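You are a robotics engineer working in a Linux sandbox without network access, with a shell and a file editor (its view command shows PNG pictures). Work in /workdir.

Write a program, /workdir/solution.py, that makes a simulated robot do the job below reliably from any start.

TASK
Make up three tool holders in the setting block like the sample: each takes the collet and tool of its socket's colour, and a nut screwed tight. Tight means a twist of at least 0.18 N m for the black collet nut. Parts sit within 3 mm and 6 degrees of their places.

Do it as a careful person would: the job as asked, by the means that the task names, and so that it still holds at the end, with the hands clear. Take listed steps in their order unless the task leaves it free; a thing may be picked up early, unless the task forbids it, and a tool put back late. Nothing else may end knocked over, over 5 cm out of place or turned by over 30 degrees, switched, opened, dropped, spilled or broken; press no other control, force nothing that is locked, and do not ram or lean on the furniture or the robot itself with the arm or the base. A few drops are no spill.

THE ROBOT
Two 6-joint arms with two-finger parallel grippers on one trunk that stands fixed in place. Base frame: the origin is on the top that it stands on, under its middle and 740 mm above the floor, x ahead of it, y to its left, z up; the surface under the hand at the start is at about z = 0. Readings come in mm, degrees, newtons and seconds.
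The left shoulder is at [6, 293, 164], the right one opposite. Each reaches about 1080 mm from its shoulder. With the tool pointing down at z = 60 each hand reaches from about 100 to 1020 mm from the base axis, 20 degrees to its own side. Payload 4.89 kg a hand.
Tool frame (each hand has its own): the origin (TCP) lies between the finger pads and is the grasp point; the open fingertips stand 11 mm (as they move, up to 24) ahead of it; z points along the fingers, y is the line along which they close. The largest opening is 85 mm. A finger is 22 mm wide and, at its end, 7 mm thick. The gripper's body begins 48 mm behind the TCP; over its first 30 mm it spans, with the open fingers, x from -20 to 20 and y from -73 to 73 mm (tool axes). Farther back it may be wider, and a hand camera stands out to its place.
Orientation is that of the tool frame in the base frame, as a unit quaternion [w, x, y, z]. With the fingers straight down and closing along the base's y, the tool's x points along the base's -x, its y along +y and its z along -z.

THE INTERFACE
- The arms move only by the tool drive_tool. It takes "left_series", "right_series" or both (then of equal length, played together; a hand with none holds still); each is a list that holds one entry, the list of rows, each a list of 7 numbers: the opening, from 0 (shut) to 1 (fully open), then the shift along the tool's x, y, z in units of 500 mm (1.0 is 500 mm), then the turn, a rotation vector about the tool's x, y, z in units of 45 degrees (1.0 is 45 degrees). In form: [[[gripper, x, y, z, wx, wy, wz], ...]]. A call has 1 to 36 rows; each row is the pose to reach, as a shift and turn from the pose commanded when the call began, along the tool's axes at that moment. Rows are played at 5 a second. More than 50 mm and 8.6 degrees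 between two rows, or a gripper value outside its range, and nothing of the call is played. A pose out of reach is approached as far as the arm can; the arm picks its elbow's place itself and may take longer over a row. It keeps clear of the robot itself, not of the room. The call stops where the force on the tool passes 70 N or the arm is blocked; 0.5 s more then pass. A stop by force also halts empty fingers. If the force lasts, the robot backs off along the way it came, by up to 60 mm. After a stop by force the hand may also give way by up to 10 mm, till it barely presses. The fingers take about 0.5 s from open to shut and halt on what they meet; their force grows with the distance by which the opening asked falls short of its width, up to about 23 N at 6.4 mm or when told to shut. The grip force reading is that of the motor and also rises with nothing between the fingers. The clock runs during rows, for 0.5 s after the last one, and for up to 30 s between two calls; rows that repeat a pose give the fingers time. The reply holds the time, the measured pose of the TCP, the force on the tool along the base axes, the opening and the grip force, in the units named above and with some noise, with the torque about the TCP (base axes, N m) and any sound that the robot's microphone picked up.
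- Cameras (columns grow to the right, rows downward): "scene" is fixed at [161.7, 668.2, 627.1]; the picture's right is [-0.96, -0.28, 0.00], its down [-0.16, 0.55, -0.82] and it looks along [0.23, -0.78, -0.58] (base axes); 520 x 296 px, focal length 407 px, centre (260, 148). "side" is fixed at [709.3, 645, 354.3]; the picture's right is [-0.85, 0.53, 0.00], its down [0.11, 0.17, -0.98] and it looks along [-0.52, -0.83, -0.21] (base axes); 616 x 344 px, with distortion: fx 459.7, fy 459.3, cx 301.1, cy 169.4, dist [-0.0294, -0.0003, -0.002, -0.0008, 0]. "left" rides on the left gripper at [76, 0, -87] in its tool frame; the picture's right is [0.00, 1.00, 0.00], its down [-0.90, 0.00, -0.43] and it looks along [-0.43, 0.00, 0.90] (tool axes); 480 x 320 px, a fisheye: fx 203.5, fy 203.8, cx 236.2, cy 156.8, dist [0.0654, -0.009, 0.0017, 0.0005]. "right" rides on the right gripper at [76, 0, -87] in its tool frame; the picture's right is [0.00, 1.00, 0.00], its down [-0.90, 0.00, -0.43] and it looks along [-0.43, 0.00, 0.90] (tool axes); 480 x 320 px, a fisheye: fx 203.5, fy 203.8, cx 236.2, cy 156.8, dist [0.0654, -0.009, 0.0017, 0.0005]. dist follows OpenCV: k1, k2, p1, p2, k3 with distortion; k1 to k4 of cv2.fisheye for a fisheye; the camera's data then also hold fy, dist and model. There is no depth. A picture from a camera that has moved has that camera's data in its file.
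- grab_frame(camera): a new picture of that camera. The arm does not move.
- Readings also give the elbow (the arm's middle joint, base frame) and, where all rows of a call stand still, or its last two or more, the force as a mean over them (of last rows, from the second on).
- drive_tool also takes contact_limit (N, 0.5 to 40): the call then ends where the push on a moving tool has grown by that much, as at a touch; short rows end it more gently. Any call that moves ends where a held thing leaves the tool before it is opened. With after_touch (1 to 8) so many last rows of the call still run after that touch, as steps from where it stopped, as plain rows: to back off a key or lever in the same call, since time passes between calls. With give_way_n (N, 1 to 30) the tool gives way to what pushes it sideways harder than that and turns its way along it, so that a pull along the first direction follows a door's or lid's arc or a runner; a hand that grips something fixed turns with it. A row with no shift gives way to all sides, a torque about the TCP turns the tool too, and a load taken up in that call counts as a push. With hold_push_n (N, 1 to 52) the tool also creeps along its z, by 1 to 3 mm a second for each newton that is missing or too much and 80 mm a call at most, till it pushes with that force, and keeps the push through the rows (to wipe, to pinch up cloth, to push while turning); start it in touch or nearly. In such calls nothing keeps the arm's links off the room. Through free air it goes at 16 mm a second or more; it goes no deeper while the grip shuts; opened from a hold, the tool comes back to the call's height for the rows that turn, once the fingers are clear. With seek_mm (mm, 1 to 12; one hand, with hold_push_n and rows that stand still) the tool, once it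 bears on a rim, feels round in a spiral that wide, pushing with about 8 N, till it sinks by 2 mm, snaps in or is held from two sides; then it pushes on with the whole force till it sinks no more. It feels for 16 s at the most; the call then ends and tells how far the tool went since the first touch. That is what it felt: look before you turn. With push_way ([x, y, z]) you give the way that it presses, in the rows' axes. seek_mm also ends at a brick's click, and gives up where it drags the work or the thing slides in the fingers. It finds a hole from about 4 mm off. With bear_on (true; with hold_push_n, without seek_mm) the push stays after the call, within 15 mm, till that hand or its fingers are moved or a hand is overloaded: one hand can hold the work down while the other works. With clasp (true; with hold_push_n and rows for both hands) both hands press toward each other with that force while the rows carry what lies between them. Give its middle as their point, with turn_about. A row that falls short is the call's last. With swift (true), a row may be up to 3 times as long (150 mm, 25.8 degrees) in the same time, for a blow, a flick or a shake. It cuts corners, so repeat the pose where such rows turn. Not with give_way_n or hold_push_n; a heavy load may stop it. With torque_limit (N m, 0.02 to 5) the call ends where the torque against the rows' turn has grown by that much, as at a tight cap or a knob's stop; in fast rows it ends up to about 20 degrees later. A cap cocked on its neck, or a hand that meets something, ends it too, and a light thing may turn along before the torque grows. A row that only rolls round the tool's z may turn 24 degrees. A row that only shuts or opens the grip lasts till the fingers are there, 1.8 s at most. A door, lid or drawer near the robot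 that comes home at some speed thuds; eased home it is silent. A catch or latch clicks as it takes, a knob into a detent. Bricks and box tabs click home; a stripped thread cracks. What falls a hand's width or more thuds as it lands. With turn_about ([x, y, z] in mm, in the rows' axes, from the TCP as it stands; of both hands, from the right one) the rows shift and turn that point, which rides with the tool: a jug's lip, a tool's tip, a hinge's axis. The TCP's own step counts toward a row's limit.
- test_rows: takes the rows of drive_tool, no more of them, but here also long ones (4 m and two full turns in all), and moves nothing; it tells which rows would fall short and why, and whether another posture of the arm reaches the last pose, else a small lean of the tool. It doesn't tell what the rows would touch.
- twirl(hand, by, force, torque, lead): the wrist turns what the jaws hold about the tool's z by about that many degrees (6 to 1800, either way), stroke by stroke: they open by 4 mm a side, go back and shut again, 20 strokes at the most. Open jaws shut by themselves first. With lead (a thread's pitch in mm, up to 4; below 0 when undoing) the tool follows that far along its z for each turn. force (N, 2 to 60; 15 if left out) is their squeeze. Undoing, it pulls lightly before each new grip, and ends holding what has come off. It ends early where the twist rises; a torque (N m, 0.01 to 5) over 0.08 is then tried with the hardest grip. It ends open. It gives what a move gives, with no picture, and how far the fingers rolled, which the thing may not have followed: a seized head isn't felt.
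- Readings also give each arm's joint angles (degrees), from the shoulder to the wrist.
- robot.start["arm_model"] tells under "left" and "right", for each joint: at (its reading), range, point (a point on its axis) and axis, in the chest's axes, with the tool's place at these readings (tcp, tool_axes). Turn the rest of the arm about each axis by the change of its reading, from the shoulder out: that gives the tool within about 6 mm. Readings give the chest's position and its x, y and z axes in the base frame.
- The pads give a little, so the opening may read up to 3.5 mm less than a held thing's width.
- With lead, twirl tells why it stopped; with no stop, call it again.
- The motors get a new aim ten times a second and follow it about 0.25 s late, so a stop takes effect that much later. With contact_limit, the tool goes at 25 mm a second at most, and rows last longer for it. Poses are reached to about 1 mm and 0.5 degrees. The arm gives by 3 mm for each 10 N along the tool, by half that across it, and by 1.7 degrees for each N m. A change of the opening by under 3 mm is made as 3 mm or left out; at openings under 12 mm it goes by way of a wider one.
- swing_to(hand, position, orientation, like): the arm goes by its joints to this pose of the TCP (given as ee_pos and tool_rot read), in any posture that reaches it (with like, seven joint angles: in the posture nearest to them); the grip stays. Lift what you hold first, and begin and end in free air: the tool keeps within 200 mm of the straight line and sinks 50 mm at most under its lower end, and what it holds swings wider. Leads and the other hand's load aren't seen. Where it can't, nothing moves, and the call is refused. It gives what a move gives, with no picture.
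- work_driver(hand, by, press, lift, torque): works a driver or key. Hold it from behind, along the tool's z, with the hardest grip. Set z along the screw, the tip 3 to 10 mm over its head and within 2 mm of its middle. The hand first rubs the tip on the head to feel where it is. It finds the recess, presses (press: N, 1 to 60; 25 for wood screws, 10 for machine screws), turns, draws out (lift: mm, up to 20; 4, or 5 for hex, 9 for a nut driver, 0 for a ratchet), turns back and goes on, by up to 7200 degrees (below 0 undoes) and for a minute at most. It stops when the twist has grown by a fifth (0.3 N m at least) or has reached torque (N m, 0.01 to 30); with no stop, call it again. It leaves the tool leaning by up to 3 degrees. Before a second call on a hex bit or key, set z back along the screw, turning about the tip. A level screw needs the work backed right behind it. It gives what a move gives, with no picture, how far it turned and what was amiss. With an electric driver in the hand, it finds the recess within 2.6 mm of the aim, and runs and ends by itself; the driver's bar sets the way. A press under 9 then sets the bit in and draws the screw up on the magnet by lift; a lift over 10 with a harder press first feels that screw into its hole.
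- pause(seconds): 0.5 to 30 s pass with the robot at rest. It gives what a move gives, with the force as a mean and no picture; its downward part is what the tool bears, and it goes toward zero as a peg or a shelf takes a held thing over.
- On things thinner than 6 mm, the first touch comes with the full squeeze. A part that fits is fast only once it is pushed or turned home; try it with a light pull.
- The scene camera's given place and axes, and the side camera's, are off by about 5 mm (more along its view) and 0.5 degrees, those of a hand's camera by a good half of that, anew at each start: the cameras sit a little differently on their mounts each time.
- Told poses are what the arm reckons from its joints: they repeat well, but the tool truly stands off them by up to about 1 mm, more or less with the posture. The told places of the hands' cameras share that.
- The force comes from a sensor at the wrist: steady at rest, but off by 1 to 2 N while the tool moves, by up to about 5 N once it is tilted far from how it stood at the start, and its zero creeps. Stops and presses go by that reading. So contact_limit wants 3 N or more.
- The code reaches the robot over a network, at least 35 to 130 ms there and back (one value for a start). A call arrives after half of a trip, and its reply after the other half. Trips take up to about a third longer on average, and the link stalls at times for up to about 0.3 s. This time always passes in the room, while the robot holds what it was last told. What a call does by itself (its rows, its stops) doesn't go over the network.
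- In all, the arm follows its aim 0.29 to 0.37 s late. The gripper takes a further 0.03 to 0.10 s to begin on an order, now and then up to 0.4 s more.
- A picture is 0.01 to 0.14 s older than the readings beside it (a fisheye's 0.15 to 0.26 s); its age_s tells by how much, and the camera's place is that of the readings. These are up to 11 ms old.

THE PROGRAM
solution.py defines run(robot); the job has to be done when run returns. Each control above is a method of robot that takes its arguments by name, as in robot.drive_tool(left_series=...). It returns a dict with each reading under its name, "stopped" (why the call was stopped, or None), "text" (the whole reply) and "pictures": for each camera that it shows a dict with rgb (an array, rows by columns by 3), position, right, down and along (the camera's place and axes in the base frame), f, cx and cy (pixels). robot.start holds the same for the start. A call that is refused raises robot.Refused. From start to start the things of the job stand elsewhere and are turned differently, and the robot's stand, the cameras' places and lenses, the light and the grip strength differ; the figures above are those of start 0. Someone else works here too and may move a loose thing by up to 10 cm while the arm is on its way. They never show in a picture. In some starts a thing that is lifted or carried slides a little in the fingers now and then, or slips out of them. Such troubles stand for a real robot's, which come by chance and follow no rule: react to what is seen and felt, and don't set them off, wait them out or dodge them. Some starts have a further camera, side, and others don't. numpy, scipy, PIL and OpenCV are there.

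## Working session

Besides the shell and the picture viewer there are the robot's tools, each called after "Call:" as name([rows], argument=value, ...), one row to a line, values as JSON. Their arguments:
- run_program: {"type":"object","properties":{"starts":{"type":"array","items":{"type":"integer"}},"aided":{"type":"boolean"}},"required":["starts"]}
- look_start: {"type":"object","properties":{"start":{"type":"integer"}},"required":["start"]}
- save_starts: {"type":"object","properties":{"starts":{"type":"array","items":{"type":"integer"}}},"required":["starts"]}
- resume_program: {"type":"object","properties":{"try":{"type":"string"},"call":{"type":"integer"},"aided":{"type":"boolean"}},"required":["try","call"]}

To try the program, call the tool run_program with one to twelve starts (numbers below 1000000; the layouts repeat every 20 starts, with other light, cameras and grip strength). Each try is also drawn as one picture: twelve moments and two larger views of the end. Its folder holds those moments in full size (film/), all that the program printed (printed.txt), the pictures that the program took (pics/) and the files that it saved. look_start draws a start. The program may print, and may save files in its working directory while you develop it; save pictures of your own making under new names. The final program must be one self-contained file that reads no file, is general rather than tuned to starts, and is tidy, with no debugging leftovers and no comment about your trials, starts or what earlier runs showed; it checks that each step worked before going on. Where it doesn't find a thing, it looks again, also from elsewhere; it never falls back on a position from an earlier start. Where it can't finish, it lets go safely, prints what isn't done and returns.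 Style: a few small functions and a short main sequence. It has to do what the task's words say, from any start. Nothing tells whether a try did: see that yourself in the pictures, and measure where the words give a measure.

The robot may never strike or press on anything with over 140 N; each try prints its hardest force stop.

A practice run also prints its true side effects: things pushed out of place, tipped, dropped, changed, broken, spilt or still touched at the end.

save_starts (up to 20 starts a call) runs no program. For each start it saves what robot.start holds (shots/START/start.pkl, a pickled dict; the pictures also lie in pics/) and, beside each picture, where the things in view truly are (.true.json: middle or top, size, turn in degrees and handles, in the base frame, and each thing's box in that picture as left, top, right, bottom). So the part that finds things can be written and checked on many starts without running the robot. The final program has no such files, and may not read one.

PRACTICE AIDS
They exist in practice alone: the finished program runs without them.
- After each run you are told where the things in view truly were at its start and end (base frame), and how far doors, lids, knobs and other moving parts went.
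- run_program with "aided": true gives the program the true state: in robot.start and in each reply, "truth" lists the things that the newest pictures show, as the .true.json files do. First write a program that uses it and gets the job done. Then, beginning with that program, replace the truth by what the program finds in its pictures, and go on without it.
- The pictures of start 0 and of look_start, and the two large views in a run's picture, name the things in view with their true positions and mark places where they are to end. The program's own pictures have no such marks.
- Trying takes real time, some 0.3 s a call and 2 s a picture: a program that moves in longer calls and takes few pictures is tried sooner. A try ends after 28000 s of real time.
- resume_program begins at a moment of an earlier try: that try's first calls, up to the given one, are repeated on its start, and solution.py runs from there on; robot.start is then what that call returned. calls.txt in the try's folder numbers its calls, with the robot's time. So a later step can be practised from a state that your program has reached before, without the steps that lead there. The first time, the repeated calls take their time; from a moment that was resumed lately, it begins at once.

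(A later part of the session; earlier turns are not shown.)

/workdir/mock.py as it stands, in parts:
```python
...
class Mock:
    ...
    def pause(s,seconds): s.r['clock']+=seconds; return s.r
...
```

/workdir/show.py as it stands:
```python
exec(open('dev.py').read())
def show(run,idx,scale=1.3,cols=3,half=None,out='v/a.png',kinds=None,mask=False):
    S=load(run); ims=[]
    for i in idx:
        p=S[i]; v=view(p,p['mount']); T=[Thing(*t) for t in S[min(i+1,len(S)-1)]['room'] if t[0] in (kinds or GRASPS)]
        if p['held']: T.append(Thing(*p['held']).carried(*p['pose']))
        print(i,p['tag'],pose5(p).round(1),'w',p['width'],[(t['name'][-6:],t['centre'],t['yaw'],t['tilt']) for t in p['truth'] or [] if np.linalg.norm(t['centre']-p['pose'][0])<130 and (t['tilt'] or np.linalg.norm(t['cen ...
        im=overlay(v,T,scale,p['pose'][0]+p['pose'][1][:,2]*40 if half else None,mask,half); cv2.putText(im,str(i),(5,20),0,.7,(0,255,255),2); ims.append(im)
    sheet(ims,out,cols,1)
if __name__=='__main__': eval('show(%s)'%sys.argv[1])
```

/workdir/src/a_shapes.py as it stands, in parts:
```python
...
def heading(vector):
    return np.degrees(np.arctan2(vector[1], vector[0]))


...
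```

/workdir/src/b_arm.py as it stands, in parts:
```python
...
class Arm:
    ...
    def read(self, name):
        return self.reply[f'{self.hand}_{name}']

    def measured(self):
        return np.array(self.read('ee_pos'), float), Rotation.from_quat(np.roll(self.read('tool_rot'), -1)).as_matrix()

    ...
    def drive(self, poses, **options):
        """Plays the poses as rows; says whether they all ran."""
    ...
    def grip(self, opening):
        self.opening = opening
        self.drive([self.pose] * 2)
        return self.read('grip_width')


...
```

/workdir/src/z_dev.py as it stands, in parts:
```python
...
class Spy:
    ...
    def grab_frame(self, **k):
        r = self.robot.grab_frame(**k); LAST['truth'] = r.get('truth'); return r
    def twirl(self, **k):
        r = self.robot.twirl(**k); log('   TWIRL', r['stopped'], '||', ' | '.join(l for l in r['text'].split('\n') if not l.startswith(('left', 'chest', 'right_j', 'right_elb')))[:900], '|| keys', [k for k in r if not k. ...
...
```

```bash
cd /workdir; ls -ld --time-style=full-iso runs/01[2-7]_* | awk '{print $7,$9}' | cut -c1-8,19-; for f in runs/01[2-5]_*/printed.txt; do grep -H -i -B2 -A3 "left the tool" $f | cut -c1-190; done | head -70
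```

```text
10:07:09 runs/012_start5
10:24:30 runs/013_start5
10:30:05 runs/014_start101
10:33:29 runs/014_start102
10:33:52 runs/014_start103
10:34:03 runs/014_start104
10:45:36 runs/015_start121
10:45:36 runs/015_start126
10:45:58 runs/015_start127
10:44:16 runs/015_start129
10:44:39 runs/015_start130
10:45:58 runs/015_start131
10:45:59 runs/015_start132
10:46:04 runs/015_start133
10:43:44 runs/015_start134
10:45:43 runs/015_start135
10:44:40 runs/015_start137
10:45:45 runs/015_start138
12:05:09 runs/016_start200
12:01:09 runs/016_start203
12:13:24 runs/017_start203
runs/015_start129/printed.txt:TROUBLE stopped in row 4 (right hand): the held thing left the tool; the commanded pose is now the measured one [376.  49. 135.   0.   0.] 0.0 77.0
runs/015_start129/printed.txt-   part now (array([362.,  85.,  21.]), np.float64(67.0))
runs/015_start129/printed.txt-   part now (array([362.,  85.,  21.]), np.float64(67.0))
runs/015_start129/printed.txt:TROUBLE stopped in row 4 (right hand): the held thing left the tool; the commanded pose is now the measured one [ 440. -140.  103. -120.   -0.] 0.0 145.3
runs/015_start129/printed.txt-   part now (array([ 441., -139.,   17.]), np.float64(0.0))
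runs/015_start129/printed.txt-   part now (array([ 441., -139.,   17.]), np.float64(0.0))
runs/015_start129/printed.txt-
runs/015_start130/printed.txt:TROUBLE stopped in row 4 (right hand): the held thing left the tool; the commanded pose is now the measured one [163. -66. 135.  45.  -0.] 0.0 53.2
runs/015_start130/printed.txt-   part now (array([163., -66.,  37.]), np.float64(0.0))
runs/015_start130/printed.txt-   part now (array([163., -66.,  37.]), np.float64(0.0))
runs/015_start130/printed.txt:TROUBLE stopped in row 4 (right hand): the held thing left the tool; the commanded pose is now the measured one [ 376. -212.  129.  -25.   -0.] 0.0 204.8
runs/015_start130/printed.txt-   part now (array([ 371., -333.,   10.]), np.float64(83.0))
runs/015_start130/printed.txt-   part now (array([ 371., -333.,   10.]), np.float64(83.0))
runs/015_start130/printed.txt-
runs/015_start134/printed.txt:TROUBLE stopped in row 5 (right hand): the held thing left the tool; the commanded pose is now the measured one [240.  82. 149.  43.  -0.] 0.0 115.5
runs/015_start134/printed.txt-   part now (array([174., 218.,  21.]), np.float64(67.0))
runs/015_start134/printed.txt-   part now (array([174., 218.,  21.]), np.float64(67.0))
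runs/015_start134/printed.txt-   TROUBLE slid lifted reamer shift [-0.1  0.1 24.1] lean 0.0 w 9.8
runs/015_start137/printed.txt-   TROUBLE slid lifted holder shift [ 47.4 -44.2  75.7] lean 67.0 w 0.0
runs/015_start137/printed.txt:TROUBLE stopped in row 1 (right hand): the held thing left the tool; the commanded pose is now the measured one [203. -48. 135.  30.  -0.] 0.0 56.9
runs/015_start137/printed.txt-   part now (array([ 183., -110.,   21.]), np.float64(67.0))
runs/015_start137/printed.txt-   part now (array([ 183., -110.,   21.]), np.float64(67.0))
runs/015_start137/printed.txt:TROUBLE stopped in row 1 (right hand): the held thing left the tool; the commanded pose is now the measured one [ 377.   10.  116. -210.    0.] 0.0 214.5
runs/015_start137/printed.txt-   part now (array([374.,   5.,  12.]), np.float64(0.0))
runs/015_start137/printed.txt-   part now (array([374.,   5.,  12.]), np.float64(0.0))
runs/015_start137/printed.txt-
runs/015_start138/printed.txt-   TROUBLE slid above reamer shift [-0.4 -1.2  1.9] lean 0.0 w 9.6
runs/015_start138/printed.txt:TROUBLE stopped in row 9 (right hand): the held thing left the tool; the commanded pose is now the measured one [ 300.   -7.  192. -240.    0.] 0.0 342.9
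runs/015_start138/printed.txt-   part now (array([460., -58.,   6.]), np.float64(90.0))
runs/015_start138/printed.txt-   part now (array([471., -63.,   6.]), np.float64(90.0))
runs/015_start138/printed.txt-
```

```bash
cd /workdir; grep TWIRL runs/016_start200/log.txt | cut -c1-900; grep -h -i -A12 "twirl" runs/013_start5/printed.txt | cut -c1-600 | head -30; grep -l -i "stroke" runs/*/printed.txt
```

```text
   TWIRL None || clock: 469.0 | right_ee_pos: [300.1, -251.8, 105.3] | right_tool_rot: [0.0, 0.941, 0.34, 0.002] | right_wrist_force: [0.6, -0.2, -0.2] | right_mean force: [0.35, -0.35, -0.16] | right_moment: [0.03, 0.09, 0.0] | right_grip_width: 56.4 | right_grip_force: 0.0 | fingers rolled: 1040.0 | strokes: 7 || keys ['stopped', 'text', 'clock', 'chest position', 'chest axes', 'fingers rolled', 'strokes', 'truth', 'pictures']
   TWIRL None || clock: 603.3 | right_ee_pos: [300.5, -180.2, 103.7] | right_tool_rot: [0.0, 0.91, 0.415, 0.002] | right_wrist_force: [0.1, -0.9, 0.1] | right_mean force: [0.13, -0.97, -0.15] | right_moment: [0.12, 0.02, -0.01] | right_grip_width: 54.7 | right_grip_force: 0.0 | fingers rolled: 1030.0 | strokes: 7 || keys ['stopped', 'text', 'clock', 'chest position', 'chest axes', 'fingers rolled', 'strokes', 'truth', 'pictures']
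   TWIRL None || clock: 739.2 | right_ee_pos: [300.1, -107.9, 104.7] | right_tool_rot: [0.003, 0.867, 0.498, 0.002] | right_wrist_force: [0.3, -1.1, -0.5] | right_mean force: [0.47, -0.9, -0.6] | right_moment: [0.14, 0.04, -0.02] | right_grip_width: 54.7 | right_grip_force: 0.0 | fingers rolled: 1020.0 | strokes: 7 || keys ['stopped', 'text', 'clock', 'chest position', 'chest axes', 'fingers rolled', 'strokes', 'truth', 'pictures']
   twirl 121s 336.5 [ 3.006e+02 -2.017e+02  1.036e+02 -1.301e+02 -1.000e-01] fingers rolled: 1030.0 | strokes: 7
  MOVED tight nut [ 300. -202.   90.] -> [ 300. -202.   86.] lean 0 hand [ 301. -202.  189. -130.   -0.]
   now [ 0.   0.  -3.5]
pick reamer blue [ 391. -471.    4.] [210, 0, 0] 28 t 338.6
   width 9.7
   gripped reamer shift [ 0.1 -0.1 -0. ] lean 0.0 w 9.7
   lifted reamer shift [ 0.3 -0.6  0.4] lean 0.0 w 9.7
   above reamer shift [ 0.2  0.  -0.4] lean 0.0 w 9.7
   put reamer yaw 270 tilt -0 True short 1.9 None [-0.3, -0.6, -0.2]
   now [0. 0. 0.] yaw -42 lean 0
pick nut None [ 132. -265.    0.] [300, -30, 0] 56 t 364.3
   width 36.8
   gripped nut shift [ 0.4 -0.9 -0.2] lean 0.0 w 36.8
--
   twirl 108s 468.6 [ 300.2 -130.6  106.4 -120.5    0. ] fingers rolled: 1020.0 | strokes: 7
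  MOVED tight nut [ 300. -130.   90.] -> [ 300. -130.   86.] lean 0 hand [ 300. -131.  191. -121.    0.]
   now [ 0.   0.  -3.5]
pick drill red [ 401. -422.    4.] [180, 0, 0] 30 t 470.7
   width 11.5
   gripped drill shift [ 0. -1.  0.] lean 0.0 w 11.5
   lifted drill shift [-0.2  0.5  0.6] lean 0.0 w 11.5
   above drill shift [ 0.6 -0.5 -0. ] lean 0.0 w 11.5
   put drill yaw 240 tilt 0 True short 0.8 None [0.5, -0.4, -0.3]
   now [0. 0. 0.] yaw -42 lean 0
pick nut None [553. 103.   0.] [240, 0, 0] 56 t 497.9
   width 37.3
   gripped nut shift [ 0.5 -1.4  0. ] lean 0.0 w 37.3
--
   twirl 72s 601.0 [ 3.007e+02 -5.820e+01  1.052e+02 -1.100e+02  3.000e-01] fingers rolled: 1010.0 | strokes: 7
  MOVED tight nut [300. -58.  90.] -> [300. -58.  86.] lean 0 hand [ 301.  -58.  190. -110.    0.]
runs/006_start5/printed.txt
runs/013_start5/printed.txt
```

```bash
cd /workdir; python show.py "'016_start203',[17,34],scale=1.6,cols=2,mask=True,kinds=('x',)" | cut -c1-200
```

```text
17 look_from [ 257.3 -193.8  161.7   25.8   -0. ] w 84.7 [('holder', [301.0, -202.0, 52.0], -108.0, 1)]
34 pick [ 421.3 -114.9   83.    73.3   40.8] w 45.8 [('holder', [299.0, -130.0, 52.0], 64.0, 1), ('holder', [400.0, -183.0, 18.0], -18.0, 90)]
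```

View /workdir/v/a.png

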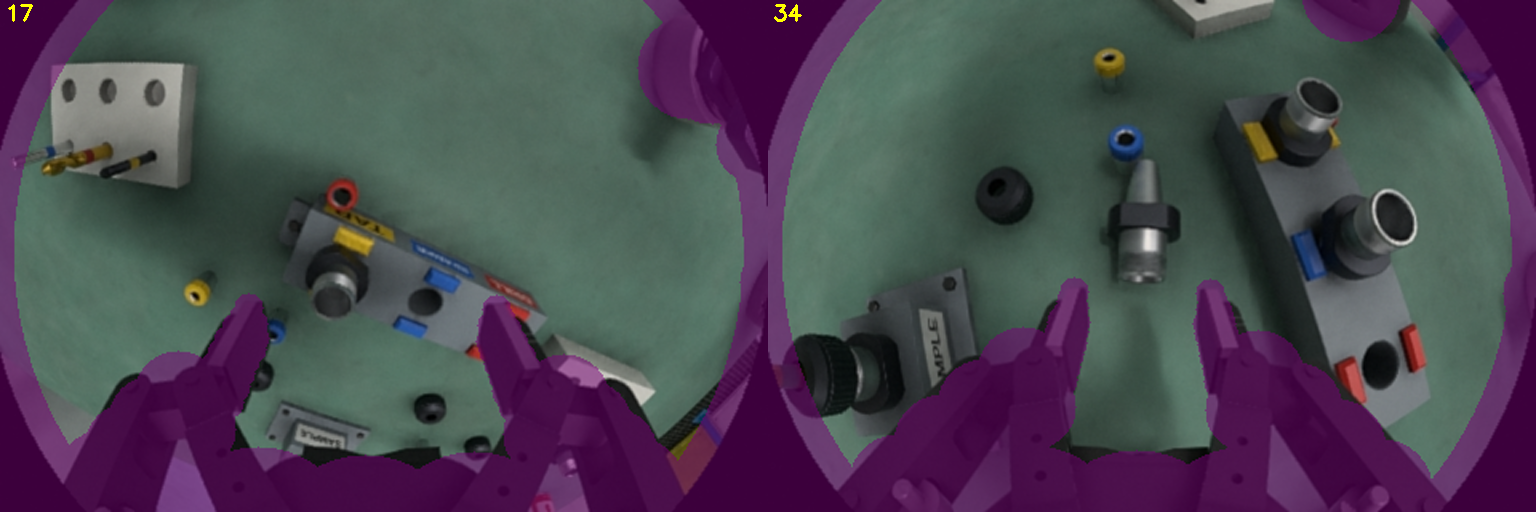

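```bash
cd /workdir; cut -c1-420 runs/006_start5/printed.txt | grep -v -e '^left' -e '^chest' | tail -60; grep -n "twirl" runs/006_start5/solution.py; sed -n 288,297p runs/016_start200/calls.txt
```

```text
   > fingers rolled: 200.0 | strokes: 3
twirl t 110.8 p [300.7 -58.1 101.7] z [ 0.007  0.005 -1.   ] yaw -20.0 F [0.4, -0.2, -0.1] M [0.03, 0.05, 0.01] w 55.2 gf 0.0 
23.92249870300293 [38.4, 0.8, 0.0, 128.1, 129.4, 90.1, 58.4]
   T tool holder [300.0, -58.0, 45.0] yaw -91.0 tilt 0 [8.0, 82.0]
   T red collet [300.0, -59.0, 77.0] yaw -38.0 tilt 0 [60.0, 93.0]
   T black collet nut [300.0, -58.0, 89.0] yaw 0.0 tilt 0 [78.0, 101.0]
   > fingers rolled: 200.0 | strokes: 3
twirl t 128.3 p [300.5 -58.4 101.2] z [ 0.008  0.004 -1.   ] yaw -40.4 F [-0.1, -0.6, 0.6] M [0.08, -0.02, 0.01] w 55.9 gf 0.1 
23.105298042297363 [38.5, 0.9, 0.0, 128.1, 129.4, 90.1, 78.9]
   T tool holder [300.0, -58.0, 45.0] yaw -92.0 tilt 0 [8.0, 82.0]
   T red collet [300.0, -59.0, 77.0] yaw -40.0 tilt 0 [60.0, 93.0]
   T black collet nut [300.0, -58.0, 88.0] yaw 158.0 tilt 0 [77.0, 100.0]
   > fingers rolled: 200.0 | strokes: 2
twirl t 145.5 p [300.4 -58.8 100.7] z [ 0.01   0.001 -1.   ] yaw -60.6 F [-0.7, -0.1, -0.3] M [0.0, -0.09, 0.01] w 54.7 gf 0.1 
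24.013453245162964 [38.5, 0.9, 0.0, 128.2, 129.5, 90.3, 99.1]
   T tool holder [300.0, -59.0, 45.0] yaw -92.0 tilt 0 [8.0, 82.0]
   T red collet [300.0, -59.0, 77.0] yaw -40.0 tilt 0 [60.0, 93.0]
   T black collet nut [300.0, -59.0, 87.0] yaw -44.0 tilt 0 [76.0, 99.0]
   > fingers rolled: 200.0 | strokes: 2
twirl t 162.2 p [300.4 -58.3 100.4] z [ 0.009 -0.002 -1.   ] yaw -80.5 F [0.2, -0.7, -0.4] M [0.11, 0.03, 0.01] w 54.7 gf 0.1 
31.252164363861084 [38.7, 1.1, 0.0, 128.0, 129.3, 90.4, 119.2]
   T tool holder [300.0, -58.0, 45.0] yaw -92.0 tilt 0 [8.0, 82.0]
   T red collet [300.0, -58.0, 77.0] yaw -40.0 tilt 0 [60.0, 93.0]
   T black collet nut [300.0, -58.0, 87.0] yaw 115.0 tilt 0 [75.0, 98.0]
   > fingers rolled: 200.0 | strokes: 2
twirl t 179.7 p [300.2 -58.5  99.8] z [ 0.008 -0.006 -1.   ] yaw -100.3 F [0.7, 0.5, 0.1] M [-0.06, 0.11, 0.01] w 54.7 gf 0.0 
25.78033757209778 [38.7, 1.2, 0.0, 128.0, 129.3, 90.5, 139.0]
   T tool holder [300.0, -59.0, 45.0] yaw -92.0 tilt 0 [8.0, 82.0]
   T red collet [300.0, -59.0, 77.0] yaw -40.0 tilt 0 [60.0, 93.0]
   T black collet nut [300.0, -59.0, 86.0] yaw -85.0 tilt 0 [74.0, 97.0]
   > fingers rolled: 140.0 | strokes: 4 | stopped: it turns too hard, or the strokes slip, at about 0.56 N m
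twirl t 214.0 p [301.2 -58.2  99.6] z [ 0.004 -0.002 -1.   ] yaw 59.3 F [0.7, -0.8, 0.1] M [0.11, 0.09, 0.0] w 54.7 gf 0.1 it turns too hard, or the strokes slip, at about 0.56 N m
41.64508295059204 [38.6, 1.3, 0.0, 127.8, 129.2, 90.3, -20.7]
   T tool holder [300.0, -58.0, 45.0] yaw -91.0 tilt 0 [8.0, 82.0]
   T red collet [300.0, -59.0, 76.0] yaw -39.0 tilt 0 [60.0, 93.0]
   T black collet nut [300.0, -58.0, 85.0] yaw 178.0 tilt 0 [74.0, 97.0]
75:        r = b.call('twirl', hand=h, by=200, force=15, lead=2.0); note(r); b.show(h, 'twirl'); print(b.dt, b.last['right_joint angles']); near(b.snap(h))
288 392.8 s pause
289 392.8 s grab_frame
290 393.0 s test_rows
291 396.9 s drive_tool
292 401.2 s drive_tool
293 402.4 s drive_tool
294 403.7 s drive_tool
295 469.0 s twirl
296 470.1 s drive_tool
297 471.1 s pause
```

```bash
cd /workdir; cat > x2.py <<'EOF'

np.set_printoptions(suppress=True, linewidth=200, precision=1)
def run(robot):
    arm = Arm(robot, 'right'); arm.opening = 55
    def rep(tag):
        o = arm.measured()[0]
        print(tag, o, 'yaw %.1f' % (heading(arm.measured()[1][:, 1]) - 90), np.array(arm.read('wrist_force')), np.array(arm.read('moment')) * 100, arm.read('grip_width'), arm.reply['clock'], (arm.reply['stopped'] or '')[:150])
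    def truth():
        for t in robot.grab_frame(camera='side' if 'side' in robot.start.get('pictures', {}) else 'scene').get('truth') or []:
            if 'nut' in t['name'] and t['centre'][2] > 60: print('      nut', t['centre'], t['yaw'])
        for t in robot.grab_frame(camera='right').get('truth') or []:
            if 'nut' in t['name'] and t['centre'][2] > 60: print('      nut', t['centre'], t['yaw'])
    def test(limit):
        arm.grip(0); p = arm.pose
        arm.drive([p - [0, 0, 0, 1.5 * i, 0] for i in range(1, 21)], torque_limit=limit); rep('test')
        arm.reply = robot.pause(seconds=0.5); rep('  rest')
        arm.grip(55); truth()
    rep('start'); truth()
    test(0.1)
    for k in range(2):
        arm.reply = robot.twirl(hand='right', by=360, force=15, lead=1.5, torque=0.32); arm.aim = arm.measured(); rep('twirl')
        print('     ', [l for l in arm.reply['text'].split('\n') if not l.startswith(('left', 'right', 'chest', 'clock'))]); truth()
    test(0.25)
EOF
cd src; cat a_shapes.py b_arm.py ../x2.py > ../solution.py
```

```text
(no output)
```

Call:
resume_program(try="016_start200", call=295, aided=true)

```text
start 200: the program ran to its end; ended at 518 s after 20 calls; force stops 0; side effects: none; picture: runs/018_start200/film.png
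truly, at the start (base frame, mm): tool holder middle [158.0, -120.0, 37.0], turned -144.0 degrees; red collet middle [199.0, -239.0, 17.0], turned -118.0 degrees; red-banded drill middle [254.0, -472.0, 48.0], turned -107.0 degrees; tool holder middle [212.0, 118.0, 37.0], turned 57.0 degrees; blue collet middle [408.0, -137.0, 17.0], turned 36.0 degrees; blue-banded reamer middle [240.0, -520.0, 45.0], turned -107.0 degrees; tool holder middle [424.0, 32.0, 21.0], turned 42.0 degrees; yellow collet middle [257.0, -336.0, 17.0], turned 100.0 degrees; yellow-banded tap middle [269.0, -424.0, 42.0], turned -107.0 degrees; black collet nut middle [412.0, -465.0, 12.0], turned -139.0 degrees; black collet nut middle [473.0, -315.0, 12.0], turned 98.0 degrees; black collet nut middle [429.0, -8.0, 12.0], turned -95.0 degrees; finished sample chuck middle [570.0, -180.0, 82.0], turned -90.0 degrees; lid middle [660.0, 320.0, 153.0], turned -90.0 degrees; holder rack middle [372.0, 133.0, 20.0], turned -106.0 degrees; penetrating oil can middle [660.0, 320.0, 81.0], turned -90.0 degrees
truly, at the end (base frame, mm): tool holder middle [300.0, -252.0, 45.0], turned -91.0 degrees; red collet middle [300.0, -108.0, 77.0], turned -102.0 degrees; red-banded drill middle [254.0, -472.0, 48.0], turned -107.0 degrees; tool holder middle [300.0, -180.0, 45.0], turned 91.0 degrees; blue collet middle [300.0, -180.0, 77.0], turned 31.0 degrees; blue-banded reamer middle [240.0, -520.0, 45.0], turned -107.0 degrees; tool holder middle [300.0, -108.0, 45.0], turned 90.0 degrees; yellow collet middle [300.0, -253.0, 76.0], turned 119.0 degrees; yellow-banded tap middle [300.0, -253.0, 98.0], turned -62.0 degrees; black collet nut middle [412.0, -465.0, 12.0], turned -139.0 degrees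; black collet nut middle [300.0, -252.0, 85.0], turned 92.0 degrees; black collet nut middle [434.0, -5.0, 12.0], turned -91.0 degrees; tool stand middle [230.0, -464.0, 11.0], turned -107.0 degrees; finished sample chuck middle [570.0, -180.0, 82.0], turned -90.0 degrees; holder rack middle [372.0, 133.0, 20.0], turned -106.0 degrees
start [ 300.  -251.6  105.5] yaw -140.3 [ 0.6 -0.2 -0.2] [3. 9. 0.] 56.4 469.0 
      nut [300.0, -252.0, 86.0] 148.0
      nut [300.0, -252.0, 86.0] 148.0
test [ 300.1 -253.3  105.8] yaw -168.4 [ 0.1  4.6 -0.5] [27.  0.  2.] 36.4 475.5 
  rest [ 300.1 -253.3  105.8] yaw -168.4 [ 0.2  4.7 -0.5] [26.  2.  2.] 36.4 476.5 
      nut [300.0, -252.0, 85.0] 118.0
      nut [300.0, -252.0, 85.0] 118.0
twirl [ 300.6 -252.5  105.9] yaw -15.3 [-0.2 -0.4 -0.9] [ 4. -3. -2.] 54.7 500.0 the twist at the wrist rose to the torque asked for
      ['fingers rolled: 24.0', 'strokes: 2', 'stopped: the twist at the wrist rose to the torque asked for']
      nut [300.0, -252.0, 85.0] 91.0
      nut [300.0, -252.0, 85.0] 91.0
twirl [ 300.6 -252.3  105.7] yaw -20.3 [ 0.1 -0.4 -0.7] [ 3.  2. -1.] 54.7 512.6 the twist at the wrist rose to the torque asked for
      ['fingers rolled: 1.0', 'strokes: 2', 'stopped: the twist at the wrist rose to the torque asked for']
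      nut [300.0, -252.0, 85.0] 95.0
      nut [300.0, -252.0, 85.0] 95.0
test [ 300.6 -252.3  105.7] yaw -25.2 [ 0.5 -0.9 -0.2] [13.  2. -4.] 37.7 516.0 stopped in row 6 (right hand): the torque grew by the amount asked; the commanded pose is now the measured one
  rest [ 300.6 -252.3  105.7] yaw -25.1 [ 0.7 -1.1  0.2] [13.  3. -4.] 37.7 517.1 
      nut [300.0, -252.0, 85.0] 92.0
      nut [300.0, -252.0, 85.0] 92.0
```

```bash
cd /workdir; cut -c1-250 runs/018_start200/printed.txt
```

```text
start [ 300.  -251.6  105.5] yaw -140.3 [ 0.6 -0.2 -0.2] [3. 9. 0.] 56.4 469.0 
      nut [300.0, -252.0, 86.0] 148.0
      nut [300.0, -252.0, 86.0] 148.0
test [ 300.1 -253.3  105.8] yaw -168.4 [ 0.1  4.6 -0.5] [27.  0.  2.] 36.4 475.5 
  rest [ 300.1 -253.3  105.8] yaw -168.4 [ 0.2  4.7 -0.5] [26.  2.  2.] 36.4 476.5 
      nut [300.0, -252.0, 85.0] 118.0
      nut [300.0, -252.0, 85.0] 118.0
twirl [ 300.6 -252.5  105.9] yaw -15.3 [-0.2 -0.4 -0.9] [ 4. -3. -2.] 54.7 500.0 the twist at the wrist rose to the torque asked for
      ['fingers rolled: 24.0', 'strokes: 2', 'stopped: the twist at the wrist rose to the torque asked for']
      nut [300.0, -252.0, 85.0] 91.0
      nut [300.0, -252.0, 85.0] 91.0
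twirl [ 300.6 -252.3  105.7] yaw -20.3 [ 0.1 -0.4 -0.7] [ 3.  2. -1.] 54.7 512.6 the twist at the wrist rose to the torque asked for
      ['fingers rolled: 1.0', 'strokes: 2', 'stopped: the twist at the wrist rose to the torque asked for']
      nut [300.0, -252.0, 85.0] 95.0
      nut [300.0, -252.0, 85.0] 95.0
test [ 300.6 -252.3  105.7] yaw -25.2 [ 0.5 -0.9 -0.2] [13.  2. -4.] 37.7 516.0 stopped in row 6 (right hand): the torque grew by the amount asked; the commanded pose is now the measured one
  rest [ 300.6 -252.3  105.7] yaw -25.1 [ 0.7 -1.1  0.2] [13.  3. -4.] 37.7 517.1 
      nut [300.0, -252.0, 85.0] 92.0
      nut [300.0, -252.0, 85.0] 92.0
```

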